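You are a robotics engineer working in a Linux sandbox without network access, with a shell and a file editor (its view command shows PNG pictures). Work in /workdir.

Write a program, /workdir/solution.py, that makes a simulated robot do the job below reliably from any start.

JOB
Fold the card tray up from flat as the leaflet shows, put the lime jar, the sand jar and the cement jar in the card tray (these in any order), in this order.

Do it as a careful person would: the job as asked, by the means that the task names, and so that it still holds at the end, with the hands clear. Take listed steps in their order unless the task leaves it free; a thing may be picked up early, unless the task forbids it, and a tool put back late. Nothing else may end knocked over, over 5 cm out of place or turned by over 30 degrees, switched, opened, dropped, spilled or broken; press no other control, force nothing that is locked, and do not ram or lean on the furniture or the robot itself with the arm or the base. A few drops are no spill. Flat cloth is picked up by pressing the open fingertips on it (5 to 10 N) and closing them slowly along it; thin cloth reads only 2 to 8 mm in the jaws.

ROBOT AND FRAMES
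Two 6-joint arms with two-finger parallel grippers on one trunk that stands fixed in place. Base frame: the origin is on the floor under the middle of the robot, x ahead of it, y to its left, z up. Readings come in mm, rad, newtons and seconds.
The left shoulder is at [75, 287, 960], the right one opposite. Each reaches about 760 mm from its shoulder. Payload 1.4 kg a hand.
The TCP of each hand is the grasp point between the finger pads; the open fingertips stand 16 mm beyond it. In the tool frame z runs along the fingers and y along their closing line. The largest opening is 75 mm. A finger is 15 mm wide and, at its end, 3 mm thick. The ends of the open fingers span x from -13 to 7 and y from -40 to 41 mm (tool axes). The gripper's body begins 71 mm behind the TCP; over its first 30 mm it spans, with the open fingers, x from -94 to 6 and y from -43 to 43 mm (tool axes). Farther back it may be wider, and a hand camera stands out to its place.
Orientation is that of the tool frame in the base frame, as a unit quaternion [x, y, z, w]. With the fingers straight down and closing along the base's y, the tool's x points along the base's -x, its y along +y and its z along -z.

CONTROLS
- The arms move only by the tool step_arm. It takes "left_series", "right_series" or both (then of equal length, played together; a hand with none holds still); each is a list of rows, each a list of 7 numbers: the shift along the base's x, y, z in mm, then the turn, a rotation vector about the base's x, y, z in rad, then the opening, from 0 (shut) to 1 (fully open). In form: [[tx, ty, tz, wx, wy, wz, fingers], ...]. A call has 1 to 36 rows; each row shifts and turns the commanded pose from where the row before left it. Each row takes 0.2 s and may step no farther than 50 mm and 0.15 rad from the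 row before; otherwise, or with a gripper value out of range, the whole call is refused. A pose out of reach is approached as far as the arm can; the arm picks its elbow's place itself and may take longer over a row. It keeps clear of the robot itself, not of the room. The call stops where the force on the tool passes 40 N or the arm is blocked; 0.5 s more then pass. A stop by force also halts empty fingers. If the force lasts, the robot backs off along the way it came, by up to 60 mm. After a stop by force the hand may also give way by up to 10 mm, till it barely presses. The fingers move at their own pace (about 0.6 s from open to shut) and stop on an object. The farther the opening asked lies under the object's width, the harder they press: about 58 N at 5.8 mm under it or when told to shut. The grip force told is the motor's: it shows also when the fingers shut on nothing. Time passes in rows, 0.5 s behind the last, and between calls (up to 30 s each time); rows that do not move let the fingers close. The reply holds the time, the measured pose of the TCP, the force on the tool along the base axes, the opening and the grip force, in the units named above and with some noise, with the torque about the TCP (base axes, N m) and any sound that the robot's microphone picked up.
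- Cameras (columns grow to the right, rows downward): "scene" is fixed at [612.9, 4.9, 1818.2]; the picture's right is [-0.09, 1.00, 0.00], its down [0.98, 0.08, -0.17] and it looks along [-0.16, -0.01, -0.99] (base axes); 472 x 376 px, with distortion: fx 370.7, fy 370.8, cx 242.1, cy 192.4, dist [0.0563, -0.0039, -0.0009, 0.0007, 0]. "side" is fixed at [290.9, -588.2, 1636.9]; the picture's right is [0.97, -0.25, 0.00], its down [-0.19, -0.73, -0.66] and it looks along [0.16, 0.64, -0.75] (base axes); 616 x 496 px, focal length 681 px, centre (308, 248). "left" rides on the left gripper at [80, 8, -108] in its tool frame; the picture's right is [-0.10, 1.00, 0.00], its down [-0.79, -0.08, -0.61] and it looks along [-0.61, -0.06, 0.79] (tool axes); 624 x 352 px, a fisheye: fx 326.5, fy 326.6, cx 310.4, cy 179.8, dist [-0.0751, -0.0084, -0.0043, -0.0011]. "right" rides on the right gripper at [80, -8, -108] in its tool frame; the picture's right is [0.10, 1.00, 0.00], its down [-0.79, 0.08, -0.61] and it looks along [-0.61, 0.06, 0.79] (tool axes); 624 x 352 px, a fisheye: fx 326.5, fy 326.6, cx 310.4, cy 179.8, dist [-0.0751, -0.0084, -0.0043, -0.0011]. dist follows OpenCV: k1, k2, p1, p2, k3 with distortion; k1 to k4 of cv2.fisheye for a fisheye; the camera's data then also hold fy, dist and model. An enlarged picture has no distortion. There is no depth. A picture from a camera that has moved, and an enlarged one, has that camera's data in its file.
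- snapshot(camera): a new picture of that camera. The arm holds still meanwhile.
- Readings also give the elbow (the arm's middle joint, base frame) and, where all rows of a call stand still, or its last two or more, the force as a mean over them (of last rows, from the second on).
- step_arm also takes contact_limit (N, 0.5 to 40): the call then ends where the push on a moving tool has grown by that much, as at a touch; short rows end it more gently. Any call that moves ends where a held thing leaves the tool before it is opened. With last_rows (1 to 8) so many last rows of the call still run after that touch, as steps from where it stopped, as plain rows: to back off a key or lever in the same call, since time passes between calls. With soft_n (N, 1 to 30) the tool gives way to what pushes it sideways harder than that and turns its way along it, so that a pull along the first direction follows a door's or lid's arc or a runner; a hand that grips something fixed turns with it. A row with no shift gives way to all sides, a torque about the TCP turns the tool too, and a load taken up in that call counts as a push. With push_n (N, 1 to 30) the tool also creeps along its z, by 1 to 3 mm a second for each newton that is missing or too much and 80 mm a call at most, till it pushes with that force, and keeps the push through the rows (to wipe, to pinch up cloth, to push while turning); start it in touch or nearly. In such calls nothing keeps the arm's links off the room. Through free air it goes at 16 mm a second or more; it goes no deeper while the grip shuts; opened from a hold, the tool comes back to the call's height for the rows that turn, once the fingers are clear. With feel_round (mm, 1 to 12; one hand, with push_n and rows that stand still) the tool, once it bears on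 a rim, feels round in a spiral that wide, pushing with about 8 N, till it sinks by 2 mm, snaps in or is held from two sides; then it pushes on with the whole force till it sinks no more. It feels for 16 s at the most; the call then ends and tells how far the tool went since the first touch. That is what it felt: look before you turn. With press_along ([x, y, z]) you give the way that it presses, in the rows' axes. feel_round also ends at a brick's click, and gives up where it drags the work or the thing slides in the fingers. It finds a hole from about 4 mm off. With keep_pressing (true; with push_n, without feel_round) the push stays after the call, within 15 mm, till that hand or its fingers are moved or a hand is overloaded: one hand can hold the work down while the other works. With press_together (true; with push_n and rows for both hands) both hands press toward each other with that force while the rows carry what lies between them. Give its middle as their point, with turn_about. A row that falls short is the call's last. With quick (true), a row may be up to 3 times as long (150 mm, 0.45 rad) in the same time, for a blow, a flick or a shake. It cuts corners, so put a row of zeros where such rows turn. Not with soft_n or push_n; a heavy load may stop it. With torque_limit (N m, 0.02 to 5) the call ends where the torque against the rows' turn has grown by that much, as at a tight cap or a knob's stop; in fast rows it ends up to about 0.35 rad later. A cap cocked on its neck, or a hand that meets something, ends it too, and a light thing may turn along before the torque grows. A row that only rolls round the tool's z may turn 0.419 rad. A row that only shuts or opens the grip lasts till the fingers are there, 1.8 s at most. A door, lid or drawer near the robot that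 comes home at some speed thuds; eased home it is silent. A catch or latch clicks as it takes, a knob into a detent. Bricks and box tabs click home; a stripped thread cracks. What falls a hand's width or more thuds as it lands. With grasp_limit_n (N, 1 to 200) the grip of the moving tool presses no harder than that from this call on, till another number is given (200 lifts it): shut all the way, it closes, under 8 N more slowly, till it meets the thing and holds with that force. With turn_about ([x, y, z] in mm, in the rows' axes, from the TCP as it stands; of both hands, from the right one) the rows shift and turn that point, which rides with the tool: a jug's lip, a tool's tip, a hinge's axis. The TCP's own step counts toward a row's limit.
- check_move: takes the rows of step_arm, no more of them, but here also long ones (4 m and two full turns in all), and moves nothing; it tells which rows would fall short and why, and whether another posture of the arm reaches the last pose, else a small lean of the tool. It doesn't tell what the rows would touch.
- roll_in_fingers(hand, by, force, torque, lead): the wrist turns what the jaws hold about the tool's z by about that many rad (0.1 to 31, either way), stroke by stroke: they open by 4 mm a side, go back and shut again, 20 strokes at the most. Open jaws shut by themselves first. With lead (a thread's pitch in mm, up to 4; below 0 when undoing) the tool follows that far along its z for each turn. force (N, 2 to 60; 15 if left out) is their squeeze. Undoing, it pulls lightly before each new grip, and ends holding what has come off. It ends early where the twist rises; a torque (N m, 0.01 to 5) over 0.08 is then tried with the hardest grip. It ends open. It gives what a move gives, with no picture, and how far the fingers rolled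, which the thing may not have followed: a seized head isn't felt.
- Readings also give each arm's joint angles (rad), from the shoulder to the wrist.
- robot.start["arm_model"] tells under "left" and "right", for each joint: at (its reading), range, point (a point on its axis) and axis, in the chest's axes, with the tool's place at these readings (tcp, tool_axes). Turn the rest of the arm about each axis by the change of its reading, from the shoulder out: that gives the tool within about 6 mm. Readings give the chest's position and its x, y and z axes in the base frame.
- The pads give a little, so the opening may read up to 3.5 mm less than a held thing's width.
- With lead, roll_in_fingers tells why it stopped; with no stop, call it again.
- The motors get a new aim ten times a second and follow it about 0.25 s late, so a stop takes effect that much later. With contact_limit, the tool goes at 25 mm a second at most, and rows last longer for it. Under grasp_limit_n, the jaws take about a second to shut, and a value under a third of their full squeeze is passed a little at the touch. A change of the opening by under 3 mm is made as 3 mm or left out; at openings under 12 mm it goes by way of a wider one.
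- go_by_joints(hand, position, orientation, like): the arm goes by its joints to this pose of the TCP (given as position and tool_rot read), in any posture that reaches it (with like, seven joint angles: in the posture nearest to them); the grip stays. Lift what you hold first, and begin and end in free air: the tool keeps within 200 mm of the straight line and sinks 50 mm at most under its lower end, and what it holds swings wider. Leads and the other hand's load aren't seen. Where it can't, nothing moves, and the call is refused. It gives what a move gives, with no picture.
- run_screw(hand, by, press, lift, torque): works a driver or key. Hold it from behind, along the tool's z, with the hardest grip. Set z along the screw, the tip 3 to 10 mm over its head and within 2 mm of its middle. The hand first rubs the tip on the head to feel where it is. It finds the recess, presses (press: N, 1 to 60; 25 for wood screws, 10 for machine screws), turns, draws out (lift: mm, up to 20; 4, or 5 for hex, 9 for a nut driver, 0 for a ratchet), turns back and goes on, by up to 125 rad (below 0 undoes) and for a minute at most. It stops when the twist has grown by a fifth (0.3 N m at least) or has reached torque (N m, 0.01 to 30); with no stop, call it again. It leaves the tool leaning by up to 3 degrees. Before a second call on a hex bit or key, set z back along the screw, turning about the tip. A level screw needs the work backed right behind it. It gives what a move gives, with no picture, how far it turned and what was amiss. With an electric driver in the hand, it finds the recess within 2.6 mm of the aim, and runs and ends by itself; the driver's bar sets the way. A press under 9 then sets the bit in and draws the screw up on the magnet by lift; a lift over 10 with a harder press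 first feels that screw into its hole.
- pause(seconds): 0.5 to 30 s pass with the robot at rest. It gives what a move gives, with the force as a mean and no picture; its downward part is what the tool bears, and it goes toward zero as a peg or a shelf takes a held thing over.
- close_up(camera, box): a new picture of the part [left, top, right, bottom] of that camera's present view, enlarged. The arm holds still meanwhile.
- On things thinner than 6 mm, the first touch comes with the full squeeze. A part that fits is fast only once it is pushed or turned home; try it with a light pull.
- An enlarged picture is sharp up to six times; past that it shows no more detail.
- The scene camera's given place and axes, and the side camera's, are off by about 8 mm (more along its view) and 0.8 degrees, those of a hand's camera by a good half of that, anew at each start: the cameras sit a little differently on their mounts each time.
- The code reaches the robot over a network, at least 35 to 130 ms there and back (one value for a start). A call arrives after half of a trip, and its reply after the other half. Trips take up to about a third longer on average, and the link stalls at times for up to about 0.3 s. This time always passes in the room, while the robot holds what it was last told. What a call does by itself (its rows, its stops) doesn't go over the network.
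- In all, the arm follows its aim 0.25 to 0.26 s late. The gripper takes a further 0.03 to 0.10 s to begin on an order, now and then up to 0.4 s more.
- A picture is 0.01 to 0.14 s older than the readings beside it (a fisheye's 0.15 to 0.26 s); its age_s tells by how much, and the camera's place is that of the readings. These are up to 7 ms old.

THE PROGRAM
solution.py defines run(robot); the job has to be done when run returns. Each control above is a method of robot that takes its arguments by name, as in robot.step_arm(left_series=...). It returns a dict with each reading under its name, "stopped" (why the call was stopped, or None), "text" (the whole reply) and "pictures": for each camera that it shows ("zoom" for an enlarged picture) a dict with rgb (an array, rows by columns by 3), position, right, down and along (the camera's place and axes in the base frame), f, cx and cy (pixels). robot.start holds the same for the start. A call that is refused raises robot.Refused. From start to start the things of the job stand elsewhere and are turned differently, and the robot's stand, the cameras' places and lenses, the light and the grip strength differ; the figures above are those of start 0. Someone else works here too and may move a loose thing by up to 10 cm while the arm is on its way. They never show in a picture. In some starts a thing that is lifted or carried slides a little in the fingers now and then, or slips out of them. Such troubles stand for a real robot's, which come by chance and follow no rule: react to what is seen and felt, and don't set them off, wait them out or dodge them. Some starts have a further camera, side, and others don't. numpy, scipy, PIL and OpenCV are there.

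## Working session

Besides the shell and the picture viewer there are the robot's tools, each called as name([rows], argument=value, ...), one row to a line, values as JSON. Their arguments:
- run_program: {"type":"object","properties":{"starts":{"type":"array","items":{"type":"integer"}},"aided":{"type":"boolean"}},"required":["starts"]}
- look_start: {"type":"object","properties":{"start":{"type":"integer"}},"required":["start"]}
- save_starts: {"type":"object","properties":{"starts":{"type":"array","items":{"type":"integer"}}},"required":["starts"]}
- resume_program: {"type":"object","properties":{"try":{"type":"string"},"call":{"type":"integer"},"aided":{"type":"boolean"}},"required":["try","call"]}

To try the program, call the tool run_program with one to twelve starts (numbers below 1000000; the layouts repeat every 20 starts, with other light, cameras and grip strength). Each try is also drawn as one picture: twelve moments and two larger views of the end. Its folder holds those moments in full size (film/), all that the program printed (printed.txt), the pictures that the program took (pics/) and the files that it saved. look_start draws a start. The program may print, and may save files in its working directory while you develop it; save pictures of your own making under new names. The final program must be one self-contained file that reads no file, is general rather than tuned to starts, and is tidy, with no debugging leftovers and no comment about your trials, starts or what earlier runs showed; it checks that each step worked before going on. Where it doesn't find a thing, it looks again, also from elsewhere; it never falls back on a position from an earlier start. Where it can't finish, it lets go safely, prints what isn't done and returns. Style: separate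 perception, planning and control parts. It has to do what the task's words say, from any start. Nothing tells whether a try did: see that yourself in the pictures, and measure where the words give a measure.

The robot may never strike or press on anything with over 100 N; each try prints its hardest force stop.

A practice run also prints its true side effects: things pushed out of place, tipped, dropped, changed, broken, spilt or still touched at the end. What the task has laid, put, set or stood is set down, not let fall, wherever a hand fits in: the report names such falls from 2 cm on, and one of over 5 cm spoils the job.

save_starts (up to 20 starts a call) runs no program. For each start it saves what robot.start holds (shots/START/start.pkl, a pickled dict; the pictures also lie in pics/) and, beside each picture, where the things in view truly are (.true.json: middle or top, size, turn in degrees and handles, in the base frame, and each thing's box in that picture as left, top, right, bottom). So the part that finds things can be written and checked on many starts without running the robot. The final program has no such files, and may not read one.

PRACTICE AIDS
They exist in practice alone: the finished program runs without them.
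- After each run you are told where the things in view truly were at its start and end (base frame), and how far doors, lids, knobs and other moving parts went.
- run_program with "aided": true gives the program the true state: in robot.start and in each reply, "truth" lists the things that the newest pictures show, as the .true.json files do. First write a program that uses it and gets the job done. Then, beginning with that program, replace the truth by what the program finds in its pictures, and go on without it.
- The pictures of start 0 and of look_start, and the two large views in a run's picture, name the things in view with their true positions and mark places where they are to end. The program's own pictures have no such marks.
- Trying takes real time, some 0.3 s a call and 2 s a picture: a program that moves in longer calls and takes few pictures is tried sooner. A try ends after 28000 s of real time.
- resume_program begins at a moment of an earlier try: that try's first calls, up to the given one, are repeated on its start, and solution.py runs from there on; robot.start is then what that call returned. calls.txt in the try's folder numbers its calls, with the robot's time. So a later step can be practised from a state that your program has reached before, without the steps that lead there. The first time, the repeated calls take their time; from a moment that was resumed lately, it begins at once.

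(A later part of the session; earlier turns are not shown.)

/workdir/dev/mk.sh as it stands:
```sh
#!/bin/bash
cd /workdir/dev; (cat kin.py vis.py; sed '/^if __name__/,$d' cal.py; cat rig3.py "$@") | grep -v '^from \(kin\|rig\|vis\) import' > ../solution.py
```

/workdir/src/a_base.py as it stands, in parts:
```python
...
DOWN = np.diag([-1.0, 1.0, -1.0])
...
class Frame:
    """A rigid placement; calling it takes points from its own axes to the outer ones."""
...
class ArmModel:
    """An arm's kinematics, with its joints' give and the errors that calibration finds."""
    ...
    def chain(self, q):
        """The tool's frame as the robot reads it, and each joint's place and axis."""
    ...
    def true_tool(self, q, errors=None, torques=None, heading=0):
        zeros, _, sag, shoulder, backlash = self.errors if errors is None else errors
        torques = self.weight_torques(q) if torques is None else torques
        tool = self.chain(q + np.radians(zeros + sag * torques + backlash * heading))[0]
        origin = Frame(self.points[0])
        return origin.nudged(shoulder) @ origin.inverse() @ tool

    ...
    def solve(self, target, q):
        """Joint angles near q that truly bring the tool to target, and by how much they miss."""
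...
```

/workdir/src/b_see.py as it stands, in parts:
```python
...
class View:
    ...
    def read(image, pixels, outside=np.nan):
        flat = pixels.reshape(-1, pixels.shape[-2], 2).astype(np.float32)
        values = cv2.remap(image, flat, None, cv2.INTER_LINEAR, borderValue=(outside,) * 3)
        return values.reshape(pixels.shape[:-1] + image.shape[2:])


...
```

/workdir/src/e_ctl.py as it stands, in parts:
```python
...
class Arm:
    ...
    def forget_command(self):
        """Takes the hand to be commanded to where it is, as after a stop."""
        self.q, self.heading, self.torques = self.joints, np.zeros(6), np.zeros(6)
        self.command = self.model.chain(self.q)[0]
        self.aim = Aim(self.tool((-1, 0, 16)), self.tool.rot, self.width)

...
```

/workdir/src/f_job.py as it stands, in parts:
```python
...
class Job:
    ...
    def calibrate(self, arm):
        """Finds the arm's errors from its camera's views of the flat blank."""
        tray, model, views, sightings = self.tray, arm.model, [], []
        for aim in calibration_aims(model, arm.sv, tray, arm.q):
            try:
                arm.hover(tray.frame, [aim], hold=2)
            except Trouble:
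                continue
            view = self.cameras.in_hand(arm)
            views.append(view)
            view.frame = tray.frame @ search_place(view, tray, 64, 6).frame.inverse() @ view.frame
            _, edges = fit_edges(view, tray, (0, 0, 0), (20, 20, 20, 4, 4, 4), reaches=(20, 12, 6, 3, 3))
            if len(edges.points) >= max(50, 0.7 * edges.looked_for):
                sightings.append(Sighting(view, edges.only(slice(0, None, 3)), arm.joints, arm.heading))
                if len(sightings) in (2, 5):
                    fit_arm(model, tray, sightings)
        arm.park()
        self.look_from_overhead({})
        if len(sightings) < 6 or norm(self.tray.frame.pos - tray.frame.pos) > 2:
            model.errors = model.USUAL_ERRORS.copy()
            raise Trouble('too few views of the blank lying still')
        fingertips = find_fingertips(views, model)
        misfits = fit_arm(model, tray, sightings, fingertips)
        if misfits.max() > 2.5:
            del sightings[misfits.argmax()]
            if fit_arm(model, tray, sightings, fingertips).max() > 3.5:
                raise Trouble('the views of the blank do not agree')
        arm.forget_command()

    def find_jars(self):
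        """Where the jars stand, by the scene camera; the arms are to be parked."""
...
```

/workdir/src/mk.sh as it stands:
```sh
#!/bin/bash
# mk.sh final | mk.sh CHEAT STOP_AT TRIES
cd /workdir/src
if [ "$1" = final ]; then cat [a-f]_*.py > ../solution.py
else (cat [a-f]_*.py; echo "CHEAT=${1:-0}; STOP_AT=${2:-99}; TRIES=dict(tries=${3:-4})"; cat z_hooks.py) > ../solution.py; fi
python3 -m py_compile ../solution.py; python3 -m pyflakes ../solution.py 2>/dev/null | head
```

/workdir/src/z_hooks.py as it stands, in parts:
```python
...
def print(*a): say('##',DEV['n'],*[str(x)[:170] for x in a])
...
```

run_program(starts=[0,7,11,13], aided=true)

```text
start 0: the program ran to its end; ended at 67 s after 55 calls; force stops 0; side effects: none; picture: runs/059_start0/film.png
truly, at the start (base frame, mm): card tray middle [418.0, 129.0, 741.0], turned -87.0 degrees; lime jar middle [477.0, -167.0, 777.0], turned -102.0 degrees; card tray inside top [422.0, 129.0, 743.0], turned -87.0 degrees; sand jar middle [557.0, -183.0, 777.0], turned -102.0 degrees; cement jar middle [637.0, -199.0, 777.0], turned -102.0 degrees; card tray front wall middle [322.0, 124.0, 741.0], turned to 0.0 degrees (shut 90.0, open 0.0); card tray right front ear middle [331.0, -11.0, 741.0], turned to 0.0 degrees (shut 90.0, open 0.0); card tray left front ear middle [317.0, 258.0, 741.0], turned to 0.0 degrees (shut 90.0, open 0.0); card tray right outer wall middle [425.0, -9.0, 741.0], turned to 0.0 degrees (shut 90.0, open 0.0); card tray left outer wall middle [411.0, 266.0, 741.0], turned to 0.0 degrees (shut 90.0, open 0.0); card tray right wall top middle [427.0, -41.0, 741.0], turned to 0.0 degrees (shut 90.0, open 0.0); card tray left wall top middle [409.0, 298.0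, 741.0], turned to 0.0 degrees (shut 90.0, open 0.0); card tray right inner wall middle [428.0, -73.0, 741.0], turned to 0.0 degrees (shut 90.0, open 0.0); card tray back wall middle [514.0, 133.0, 741.0], turned to 0.0 degrees (shut 90.0, open 0.0); card tray left inner wall middle [408.0, 330.0, 741.0], turned to 0.0 degrees (shut 90.0, open 0.0); card tray right back ear middle [519.0, -1.0, 741.0], turned to 0.0 degrees (shut 90.0, open 0.0)
truly, at the end (base frame, mm): card tray middle [418.0, 129.0, 741.0], turned -87.0 degrees; lime jar middle [477.0, -167.0, 777.0], turned -102.0 degrees; card tray inside top [422.0, 129.0, 743.0], turned -87.0 degrees; sand jar middle [557.0, -183.0, 777.0], turned -102.0 degrees; cement jar middle [637.0, -199.0, 777.0], turned -102.0 degrees; card tray left inner wall middle [408.0, 330.0, 741.0], turned to 0.0 degrees (shut 90.0, open 0.0); card tray left wall top middle [409.0, 298.0, 741.0], turned to 0.0 degrees (shut 90.0, open 0.0); card tray left front ear middle [317.0, 258.0, 741.0], turned to 0.0 degrees (shut 90.0, open 0.0); card tray left outer wall middle [411.0, 266.0, 741.0], turned to 0.0 degrees (shut 90.0, open 0.0); card tray left back ear middle [505.0, 268.0, 741.0], turned to 0.0 degrees (shut 90.0, open 0.0); jar tray middle [557.0, -183.0, 745.0], turned -102.0 degrees; card tray front wall middle [322.0, 124.0, 741.0], turned to 0.0 degrees (shut 90.0, open 0.0); card tray right inner wall middle [428.0, -73.0, 741.0], turned to 0.0 degrees (shut 90.0, open 0.0)
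truly, parts that move: card tray front wall turns from 90 (shut) to 0 (open) degrees: 0 at the start, 0 to 0 on the way, 0 at the end; card tray right front ear turns from 90 (shut) to 0 (open) degrees: 0 at the start, 0 to 0 on the way, 0 at the end; card tray left front ear turns from 90 (shut) to 0 (open) degrees: 0 at the start, 0 to 0 on the way, 0 at the end; card tray right outer wall turns from 90 (shut) to 0 (open) degrees: 0 at the start, 0 to 0 on the way, 0 at the end; card tray left outer wall turns from 90 (shut) to 0 (open) degrees: 0 at the start, 0 to 0 on the way, 0 at the end; card tray right wall top turns from 90 (shut) to 0 (open) degrees: 0 at the start, 0 to 0 on the way, 0 at the end; card tray left wall top turns from 90 (shut) to 0 (open) degrees: 0 at the start, 0 to 0 on the way, 0 at the end; card tray right inner wall turns from 90 (shut) to 0 (open) degrees: 0 at the start, 0 to 0 on the way, 0 at the end

start 7: the program ran to its end; ended at 71 s after 61 calls; force stops 0; side effects: none; picture: runs/059_start7/film.png
truly, at the start (base frame, mm): card tray middle [303.0, 123.0, 741.0], turned -94.0 degrees; lime jar middle [248.0, -192.0, 777.0], turned -91.0 degrees; card tray inside top [307.0, 123.0, 743.0], turned -94.0 degrees; sand jar middle [330.0, -194.0, 777.0], turned -91.0 degrees; cement jar middle [412.0, -196.0, 777.0], turned -91.0 degrees; jar tray middle [330.0, -194.0, 745.0], turned -91.0 degrees; card tray back wall middle [399.0, 117.0, 741.0], turned to 0.0 degrees (shut 90.0, open 0.0); card tray right outer wall middle [294.0, -14.0, 741.0], turned to 0.0 degrees (shut 90.0, open 0.0); card tray right back ear middle [389.0, -17.0, 741.0], turned to 0.0 degrees (shut 90.0, open 0.0);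 card tray right wall top middle [292.0, -46.0, 741.0], turned to 0.0 degrees (shut 90.0, open 0.0); card tray front wall middle [208.0, 129.0, 741.0], turned to 0.0 degrees (shut 90.0, open 0.0); card tray right inner wall middle [290.0, -78.0, 741.0], turned to 0.0 degrees (shut 90.0, open 0.0); card tray right front ear middle [201.0, -5.0, 741.0], turned to 0.0 degrees (shut 90.0, open 0.0); card tray left outer wall middle [312.0, 261.0, 741.0], turned to 0.0 degrees (shut 90.0, open 0.0); card tray left back ear middle [406.0, 252.0, 741.0], turned to 0.0 degrees (shut 90.0, open 0.0); card tray left wall top middle [314.0, 293.0, 741.0], turned to 0.0 degrees (shut 90.0, open 0.0)
truly, at the end (base frame, mm): card tray middle [303.0, 123.0, 741.0], turned -94.0 degrees; lime jar middle [248.0, -192.0, 777.0], turned -91.0 degrees; card tray inside top [307.0, 123.0, 743.0], turned -94.0 degrees; sand jar middle [330.0, -194.0, 777.0], turned -91.0 degrees; cement jar middle [412.0, -196.0, 777.0], turned -91.0 degrees; card tray left inner wall middle [316.0, 325.0, 741.0], turned to 0.0 degrees (shut 90.0, open 0.0); card tray left wall top middle [314.0, 293.0, 741.0], turned to 0.0 degrees (shut 90.0, open 0.0); jar tray middle [330.0, -194.0, 745.0], turned -91.0 degrees; card tray left outer wall middle [312.0, 261.0, 741.0], turned to 0.0 degrees (shut 90.0, open 0.0); card tray left front ear middle [218.0, 264.0, 741.0], turned to 0.0 degrees (shut 90.0, open 0.0); card tray left back ear middle [406.0, 252.0, 741.0], turned to 0.0 degrees (shut 90.0, open 0.0); card tray right inner wall middle [290.0, -78.0, 741.0], turned to 0.0 degrees (shut 90.0, open 0.0); card tray right wall top middle [292.0, -46.0, 741.0], turned to 0.0 degrees (shut 90.0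, open 0.0); card tray front wall middle [208.0, 129.0, 741.0], turned to 0.0 degrees (shut 90.0, open 0.0)
truly, parts that move: card tray back wall turns from 90 (shut) to 0 (open) degrees: 0 at the start, 0 to 0 on the way, 0 at the end; card tray right outer wall turns from 90 (shut) to 0 (open) degrees: 0 at the start, 0 to 0 on the way, 0 at the end; card tray right back ear turns from 90 (shut) to 0 (open) degrees: 0 at the start, 0 to 0 on the way, 0 at the end; card tray right wall top turns from 90 (shut) to 0 (open) degrees: 0 at the start, 0 to 0 on the way, 0 at the end; card tray front wall turns from 90 (shut) to 0 (open) degrees: 0 at the start, 0 to 0 on the way, 0 at the end; card tray right inner wall turns from 90 (shut) to 0 (open) degrees: 0 at the start, 0 to 0 on the way, 0 at the end; card tray right front ear turns from 90 (shut) to 0 (open) degrees: 0 at the start, 0 to 0 on the way, 0 at the end; card tray left outer wall turns from 90 (shut) to 0 (open) degrees: 0 at the start, 0 to 0 on the way, 0 at the end

start 11: the program ran to its end; ended at 79 s after 61 calls; force stops 0; side effects: none; picture: runs/059_start11/film.png
truly, at the start (base frame, mm): card tray middle [465.0, 130.0, 741.0], turned -90.0 degrees; lime jar middle [606.0, -122.0, 777.0], turned -166.0 degrees; card tray inside top [469.0, 130.0, 743.0], turned -90.0 degrees; sand jar middle [626.0, -201.0, 777.0], turned -166.0 degrees; cement jar middle [646.0, -280.0, 777.0], turned -166.0 degrees; card tray front wall middle [369.0, 130.0, 741.0], turned to 0.0 degrees (shut 90.0, open 0.0); card tray right front ear middle [371.0, -5.0, 741.0], turned to 0.0 degrees (shut 90.0, open 0.0); card tray right outer wall middle [465.0, -8.0, 741.0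], turned to 0.0 degrees (shut 90.0, open 0.0); card tray right wall top middle [465.0, -40.0, 741.0], turned to 0.0 degrees (shut 90.0, open 0.0); card tray left front ear middle [371.0, 265.0, 741.0], turned to 0.0 degrees (shut 90.0, open 0.0); card tray right inner wall middle [465.0, -72.0, 741.0], turned to 0.0 degrees (shut 90.0, open 0.0); card tray left outer wall middle [465.0, 268.0, 741.0], turned to 0.0 degrees (shut 90.0, open 0.0); card tray back wall middle [561.0, 130.0, 741.0], turned to 0.0 degrees (shut 90.0, open 0.0); card tray right back ear middle [559.0, -5.0, 741.0], turned to 0.0 degrees (shut 90.0, open 0.0); card tray left wall top middle [465.0, 300.0, 741.0], turned to 0.0 degrees (shut 90.0, open 0.0); card tray left inner wall middle [465.0, 332.0, 741.0], turned to 0.0 degrees (shut 90.0, open 0.0)
truly, at the end (base frame, mm): card tray middle [465.0, 130.0, 741.0], turned -90.0 degrees; lime jar middle [606.0, -122.0, 777.0], turned -166.0 degrees; card tray inside top [469.0, 130.0, 743.0], turned -90.0 degrees; sand jar middle [626.0, -201.0, 777.0], turned -166.0 degrees; cement jar middle [646.0, -280.0, 777.0], turned -166.0 degrees; card tray left front ear middle [371.0, 265.0, 741.0], turned to 0.0 degrees (shut 90.0, open 0.0); card tray left inner wall middle [465.0, 332.0, 741.0], turned to 0.0 degrees (shut 90.0, open 0.0); card tray left wall top middle [465.0, 300.0, 741.0], turned to 0.0 degrees (shut 90.0, open 0.0); card tray left outer wall middle [465.0, 268.0, 741.0], turned to 0.0 degrees (shut 90.0, open 0.0); card tray front wall middle [369.0, 130.0, 741.0], turned to 0.0 degrees (shut 90.0, open 0.0); card tray left back ear middle [559.0, 265.0, 741.0], turned to 0.0 degrees (shut 90.0, open 0.0)
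truly, parts that move: card tray front wall turns from 90 (shut) to 0 (open) degrees: 0 at the start, 0 to 0 on the way, 0 at the end; card tray right front ear turns from 90 (shut) to 0 (open) degrees: 0 at the start, 0 to 0 on the way, 0 at the end; card tray right outer wall turns from 90 (shut) to 0 (open) degrees: 0 at the start, 0 to 0 on the way, 0 at the end; card tray right wall top turns from 90 (shut) to 0 (open) degrees: 0 at the start, 0 to 0 on the way, 0 at the end; card tray left front ear turns from 90 (shut) to 0 (open) degrees: 0 at the start, 0 to 0 on the way, 0 at the end; card tray right inner wall turns from 90 (shut) to 0 (open) degrees: 0 at the start, 0 to 0 on the way, 0 at the end; card tray left outer wall turns from 90 (shut) to 0 (open) degrees: 0 at the start, 0 to 0 on the way, 0 at the end; card tray back wall turns from 90 (shut) to 0 (open) degrees: 0 at the start, 0 to 0 on the way, 0 at the end

start 13: the program ran to its end; ended at 76 s after 61 calls; force stops 0; side effects: none; picture: runs/059_start13/film.png
truly, at the start (base frame, mm): card tray middle [415.0, 230.0, 741.0], turned -90.0 degrees; lime jar middle [426.0, -168.0, 777.0], turned -72.0 degrees; card tray inside top [419.0, 230.0, 743.0], turned -90.0 degrees; sand jar middle [504.0, -142.0, 777.0], turned -71.0 degrees; cement jar middle [582.0, -116.0, 777.0], turned -71.0 degrees; card tray right front ear middle [321.0, 95.0, 741.0], turned to 0.0 degrees (shut 90.0, open 0.0); card tray front wall middle [319.0, 230.0, 741.0], turned to 0.0 degrees (shut 90.0, open 0.0); card tray right outer wall middle [415.0, 92.0, 741.0], turned to 0.0 degrees (shut 90.0, open 0.0); card tray right wall top middle [415.0, 60.0, 741.0], turned to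 0.0 degrees (shut 90.0, open 0.0); card tray right inner wall middle [415.0, 28.0, 741.0], turned to 0.0 degrees (shut 90.0, open 0.0); card tray right back ear middle [509.0, 95.0, 741.0], turned to 0.0 degrees (shut 90.0, open 0.0); card tray left front ear middle [321.0, 365.0, 741.0], turned to 0.0 degrees (shut 90.0, open 0.0); card tray back wall middle [511.0, 230.0, 741.0], turned to 0.0 degrees (shut 90.0, open 0.0); card tray left outer wall middle [415.0, 368.0, 741.0], turned to 0.0 degrees (shut 90.0, open 0.0); card tray left wall top middle [415.0, 400.0, 741.0], turned to 0.0 degrees (shut 90.0, open 0.0); card tray left back ear middle [509.0, 365.0, 741.0], turned to 0.0 degrees (shut 90.0, open 0.0)
truly, at the end (base frame, mm): card tray middle [415.0, 230.0, 741.0], turned -90.0 degrees; lime jar middle [426.0, -168.0, 777.0], turned -72.0 degrees; card tray inside top [419.0, 230.0, 743.0], turned -90.0 degrees; sand jar middle [504.0, -142.0, 777.0], turned -71.0 degrees; cement jar middle [582.0, -116.0, 777.0], turned -71.0 degrees; card tray left front ear middle [321.0, 365.0, 741.0], turned to 0.0 degrees (shut 90.0, open 0.0); card tray left inner wall middle [415.0, 432.0, 741.0], turned to 0.0 degrees (shut 90.0, open 0.0); card tray left wall top middle [415.0, 400.0, 741.0], turned to 0.0 degrees (shut 90.0, open 0.0); card tray left outer wall middle [415.0, 368.0, 741.0], turned to 0.0 degrees (shut 90.0, open 0.0); card tray front wall middle [319.0, 230.0, 741.0], turned to 0.0 degrees (shut 90.0, open 0.0); card tray left back ear middle [509.0, 365.0, 741.0], turned to 0.0 degrees (shut 90.0, open 0.0); card tray back wall middle [511.0, 230.0, 741.0], turned to 0.0 degrees (shut 90.0, open 0.0); jar tray middle [504.0, -142.0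, 745.0], turned -72.0 degrees
truly, parts that move: card tray right front ear turns from 90 (shut) to 0 (open) degrees: 0 at the start, 0 to 0 on the way, 0 at the end; card tray front wall turns from 90 (shut) to 0 (open) degrees: 0 at the start, 0 to 0 on the way, 0 at the end; card tray right outer wall turns from 90 (shut) to 0 (open) degrees: 0 at the start, 0 to 0 on the way, 0 at the end; card tray right wall top turns from 90 (shut) to 0 (open) degrees: 0 at the start, 0 to 0 on the way, 0 at the end; card tray right inner wall turns from 90 (shut) to 0 (open) degrees: 0 at the start, 0 to 0 on the way, 0 at the end; card tray right back ear turns from 90 (shut) to 0 (open) degrees: 0 at the start, 0 to 0 on the way, 0 at the end; card tray left front ear turns from 90 (shut) to 0 (open) degrees: 0 at the start, 0 to 0 on the way, 0 at the end; card tray back wall turns from 90 (shut) to 0 (open) degrees: 0 at the start, 0 to 0 on the way, 0 at the end
```

```bash
cd /workdir; for s in 0 7 11 13; do echo "-- $s"; grep -v '^ \.' runs/059_start$s/out.txt | grep -v '^==' | cut -c1-200; done
```

```text
-- 0
gauge [-10.8 -12.1  -1. ]
L 30 [406,117,3]  | err [-1.2 -0.3  0. ] 
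cal 12 [0.7 0.4 0.5 0.6 0.4 0.3 0.7 0.3 0.3 0.4 0.8 0.7] tips 2 zero [ 0.2  0.1 -0.4  4.3  0.2 -1. ] mount [-2.   4.7  2.8 -0.4 -0.4  0.1] sh [  9.9 -11.   -2.9  -0.4  -0.7  -0. ]
gauge [-12.  -12.4  -1. ]
L 50 [406,117,3]  | err [-0.1  0.4  0. ] 
cal 9 [0.4 0.4 0.2 0.5 0.4 0.4 0.3 0.7 0.4] tips 2 zero [ 0.1  0.1 -1.2  0.5 -0.1  1.2] mount [-4.4  2.7  4.1  0.1  0.2  0.3] sh [ -6.3 -14.7   0.4  -0.2  -1.    0. ]
L 53 [406,117,3]  | err [-0.1  0.5  0. ] 
spots [400,126] [350,153] [390,60] {'lime': '[467,-179]', 'sand': '[547,-195]', 'cement': '[628,-211]'}
-- 7
gauge [-22.5 -15.3  -1. ]
L 30 [279,108,-4]  | err [-1.1  0.4 -0. ] 
cal 12 [0.5 0.4 0.4 0.4 0.6 0.3 0.3 0.3 0.5 0.4 0.5 0.4] tips 2 zero [-0.   0.6  0.6 -1.9 -0.1 -1.5] mount [ 4.  -5.  -3.6 -0.1 -0.2  0. ] sh [-20.7 -16.4   5.7   0.1  -0.8   0. ]
gauge [-23.5 -14.9  -1. ]
L 56 [279,107,-4]  | err [-0.3 -0.6  0. ] 
cal 12 [0.4 0.4 0.4 0.3 0.5 0.4 0.5 0.5 0.4 0.5 0.4 0.3] tips 2 zero [ 0.9  0.3  0.3  0.7  2.3 -2.2] mount [-3.8  2.6  8.4  0.  -0.2  0. ] sh [-12.1 -14.9   1.2  -0.2  -1.4   0.2]
L 59 [279,107,-4]  | err [-0.6 -0.9  0. ] 
spots [390,107] [350,130] [390,60] {'lime': '[225,-209]', 'sand': '[307,-211]', 'cement': '[390,-212]'}
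-- 11
gauge [ 7.3  4.1 -1. ]
L 30 [473,134,-1]  | err [ 1.1 -0.4  0. ] 
cal 12 [0.4 0.8 0.5 0.4 0.6 0.6 1.7 0.7 0.4 0.3 0.4 0.7] tips 2 zero [ 0.2 -0.1 -1.1 -3.6 -0.8 -5.9] mount [-0.7 -3.2  0.8 -0.3  0.   0.1] sh [-7.9  4.4  0.3  0.2 -0.4 -0. ]
gauge [ 8.4  3.6 -1. ]
L 56 [474,134,-1]  | err [0.1 0.  0. ] 
cal 12 [0.4 0.5 0.4 0.5 0.4 0.5 0.4 0.5 0.5 0.4 0.6 0.4] tips 2 zero [-0.5  0.6 -1.2 -1.8 -1.  -2.5] mount [-0.8  1.1  4.3 -0.2  0.2  0. ] sh [-0.1  6.3  1.6 -0.4 -1.4 -0.1]
L 59 [474,134,-1]  | err [0.1 0.  0. ] 
spots [416,134] [416,130] [416,60] {'lime': '[611,-119]', 'sand': '[631,-199]', 'cement': '[651,-278]'}
-- 13
gauge [ 8.5 -2.1 -1. ]
L 30 [425,228,0]  | err [ 1.4 -0.   0. ] 
cal 12 [0.5 0.7 0.6 0.5 0.3 0.4 0.5 0.5 0.4 0.7 0.4 0.4] tips 2 zero [-0.1 -0.4 -0.1 -3.3  1.  -3.3] mount [-0.7  3.6  3.2 -0.1 -0.3  0.1] sh [-5.9 -7.2 -2.7  0.2 -0.9  0. ]
gauge [ 9.8 -2.1 -1. ]
L 56 [425,228,0]  | err [-0.2  0.2  0. ] 
cal 12 [0.3 0.5 0.6 0.3 0.5 0.5 0.7 0.4 0.4 0.6 0.5 0.5] tips 2 zero [ 0.1  1.3 -1.2  2.9  0.9 -1.5] mount [ 4.5 -1.8 -0.6 -0.1 -0.4 -0.1] sh [21.9 -1.9 -2.5 -0.4 -1.2  0. ]
L 59 [425,228,0]  | err [-0.3  0.3 -0. ] 
spots [400,228] [367,188] [390,60] {'lime': '[439,-171]', 'sand': '[516,-144]', 'cement': '[594,-118]'}
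```

```bash
cd /workdir; cat > dev/t19.py <<'E'
import sys,pickle,json,glob,time
exec(''.join(open('/workdir/src/'+f).read() for f in('a_base.py','b_see.py','c_see2.py')))
np.set_printoptions(precision=1,suppress=True)
for f in sorted(glob.glob('runs/059*/cal_*.pkl')):
    d=pickle.load(open(f,'rb')); m=ArmModel.__new__(ArmModel); vars(m).update({k:Frame(*v) if isinstance(v,tuple) else v for k,v in d['model'].items()})
    g=np.array([d['tray']['x'],d['tray']['y'],741])-d['true']['centre']
    e=np.array([m.true_tool(q).pos-m.chain(q)[0].pos for _,q,_ in d['s']])
    q=m.solve(Frame((d['tray']['x'],d['tray']['y'],780),DOWN),m.zero)[0]
    print(f[9:],'mean-gauge',e.mean(0)-g,'sd',e.std(0),'start',m.true_tool(m.zero).pos-m.chain(m.zero)[0].pos-g,'down',m.true_tool(q).pos-m.chain(q)[0].pos-g)
E
python3 dev/t19.py
```

```text
start0/cal_l.pkl mean-gauge [ 1.9  4.2 -4.8] sd [2.4 6.1 6.5] start [ 3.7 15.  -0.1] down [ 0.7  9.8 -0.2]
start0/cal_r.pkl mean-gauge [ 0.9 -4.9 -2.5] sd [0.8 1.1 1.3] start [1.9 1.9 1.3] down [ 6.1 -5.6 -1.2]
start11/cal_l.pkl mean-gauge [-3.5 -5.4  3.4] sd [4.5 4.7 2.8] start [-4.7 -7.2 -0.5] down [-1.6 -3.9 -1.1]
start11/cal_r.pkl mean-gauge [-3.5  1.1 -1. ] sd [1.6 0.9 2.4] start [-5.8 -3.4  0.8] down [ 0.5 -1.7 -6. ]
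start13/cal_l.pkl mean-gauge [-3.4 -0.7  2.2] sd [3.  4.2 3.7] start [-3.  -6.  -1.4] down [ 0.9 -0.6 -0.4]
start13/cal_r.pkl mean-gauge [  7.6 -10.3 -11.6] sd [1.7 1.8 4.6] start [1.8 2.8 1.7] down [ 13.5 -14.1   1. ]
start7/cal_l.pkl mean-gauge [ 0.5 -0.4 -0.3] sd [1.5 0.6 0.7] start [ 1.5 -0.2 -1.1] down [0.3 2.4 1.6]
start7/cal_r.pkl mean-gauge [ 0.3 -7.7 -8.2] sd [3.  1.9 2.7] start [-0.4 -5.7 -1.1] down [  3.2 -13.   -8.7]
```

```bash
cd /workdir; python3 - <<'E'
s=open('src/f_job.py').read()
s=s.replace("""        arm.forget_command()

    def find_jars""","""        if arm is self.left:
            self.centre_on(model, [seen.q for seen in sightings])
        arm.forget_command()

    def centre_on(self, model, postures):
        \"\"\"On average an arm knows its hand's place better than the scene camera knows its own.\"\"\"
        shift = np.mean([model.chain(q)[0].pos - model.true_tool(q).pos for q in postures], 0) * (1, 1, 0)
        model.errors[3, :3] += shift
        self.cameras.correction = Frame(shift) @ self.cameras.correction
        self.tray = replace(self.tray, x=self.tray.x + shift[0], y=self.tray.y + shift[1])

    def find_jars""")
open('src/f_job.py','w').write(s)
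E
cat > dev/o.sh <<'E'
#!/bin/bash
# o.sh RUN [from-pattern] : short log
for d in /workdir/runs/$1*; do echo "-- $(basename $d)"; sed -n "/${2:-.}/,\$p" $d/out.txt | grep -v '^ \.' | grep -v '^cal\|^gauge' | cut -c1-210; done
E
chmod +x dev/o.sh; bash src/mk.sh 1 99 1
```

```text
(no output)
```

run_program(starts=[8], aided=true)

```text
start 8: the program ran to its end; ended at 468 s after 258 calls; force stops 4, the hardest at 40 N; side effects: none; picture: runs/060_start8/film.png
truly, at the start (base frame, mm): card tray middle [365.0, 180.0, 741.0], turned -90.0 degrees; lime jar middle [323.0, -140.0, 777.0], turned -90.0 degrees; card tray inside top [369.0, 180.0, 743.0], turned -90.0 degrees; sand jar middle [405.0, -140.0, 777.0], turned -90.0 degrees; cement jar middle [487.0, -140.0, 777.0], turned -90.0 degrees; jar tray middle [405.0, -140.0, 745.0], turned -90.0 degrees; card tray front wall middle [269.0, 180.0, 741.0], turned to 0.0 degrees (shut 90.0, open 0.0); card tray right inner wall middle [365.0, -22.0, 741.0], turned to 0.0 degrees (shut 90.0, open 0.0); card tray right front ear middle [271.0, 45.0, 741.0], turned to 0.0 degrees (shut 90.0, open 0.0); card tray right wall top middle [365.0, 10.0, 741.0], turned to 0.0 degrees (shut 90.0, open 0.0); card tray right outer wall middle [365.0, 42.0, 741.0], turned to 0.0 degrees (shut 90.0, open 0.0); card tray back wall middle [461.0, 180.0, 741.0], turned to 0.0 degrees (shut 90.0, open 0.0); card tray left front ear middle [271.0, 315.0, 741.0], turned to 0.0 degrees (shut 90.0, open 0.0); card tray left outer wall middle [365.0, 318.0, 741.0], turned to 0.0 degrees (shut 90.0, open 0.0); card tray right back ear middle [459.0, 45.0, 741.0], turned to 0.0 degrees (shut 90.0,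 open 0.0); card tray left wall top middle [365.0, 350.0, 741.0], turned to 0.0 degrees (shut 90.0, open 0.0)
truly, at the end (base frame, mm): card tray middle [354.0, 197.0, 741.0], turned -90.0 degrees; lime jar middle [323.0, -140.0, 777.0], turned -90.0 degrees; card tray inside top [358.0, 197.0, 743.0], turned -90.0 degrees; sand jar middle [405.0, -140.0, 777.0], turned -90.0 degrees; cement jar middle [487.0, -140.0, 777.0], turned -90.0 degrees; card tray right inner wall middle [354.0, 79.0, 804.0], turned to 54.8 degrees (shut 90.0, open 0.0); card tray right wall top middle [354.0, 52.0, 789.0], turned to 52.1 degrees (shut 90.0, open 0.0); card tray right front ear middle [308.0, 88.0, 776.0], turned to 81.1 degrees (shut 90.0, open 0.0); card tray left front ear middle [279.0, 332.0, 768.0], turned to -0.0 degrees (shut 90.0, open 0.0); card tray right back ear middle [393.0, 89.0, 771.0], turned to 83.8 degrees (shut 90.0, open 0.0); card tray right outer wall middle [354.0, 70.0, 764.0], turned to 49.8 degrees (shut 90.0, open 0.0); card tray front wall middle [279.0, 197.0, 770.0], turned to 74.2 degrees (shut 90.0, open 0.0); card tray left outer wall middle [353.0, 335.0, 742.0], turned to 0.5 degrees (shut 90.0, open 0.0); card tray back wall middle [422.0, 198.0, 771.0], turned to 86.0 degrees (shut 90.0, open 0.0); card tray left wall top middle [353.0, 367.0, 742.0], turned to -0.1 degrees (shut 90.0, open 0.0); card tray left back ear middle [430.0, 331.0, 769.0], turned to -16.2 degrees (shut 90.0, open 0.0)
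truly, parts that move: card tray front wall turns from 90 (shut) to 0 (open) degrees: 0 at the start, 0 to 132.5 on the way, 74.2 at the end; card tray right inner wall turns from 90 (shut) to 0 (open) degrees: 0 at the start, -0.1 to 95.9 on the way, 54.8 at the end; card tray right front ear turns from 90 (shut) to 0 (open) degrees: 0 at the start, 0 to 146.7 on the way, 81.1 at the end; card tray right wall top turns from 90 (shut) to 0 (open) degrees: 0 at the start, -0.1 to 75 on the way, 52.1 at the end; card tray right outer wall turns from 90 (shut) to 0 (open) degrees: 0 at the start, 0 to 92.1 on the way, 49.8 at the end; card tray back wall turns from 90 (shut) to 0 (open) degrees: 0 at the start, 0 to 153.5 on the way, 86 at the end; card tray left front ear turns from 90 (shut) to 0 (open) degrees: 0 at the start, 0 to 0.1 on the way, -0 at the end; card tray left outer wall turns from 90 (shut) to 0 (open) degrees: 0 at the start, 0 to 0.8 on the way, 0.5 at the end
```

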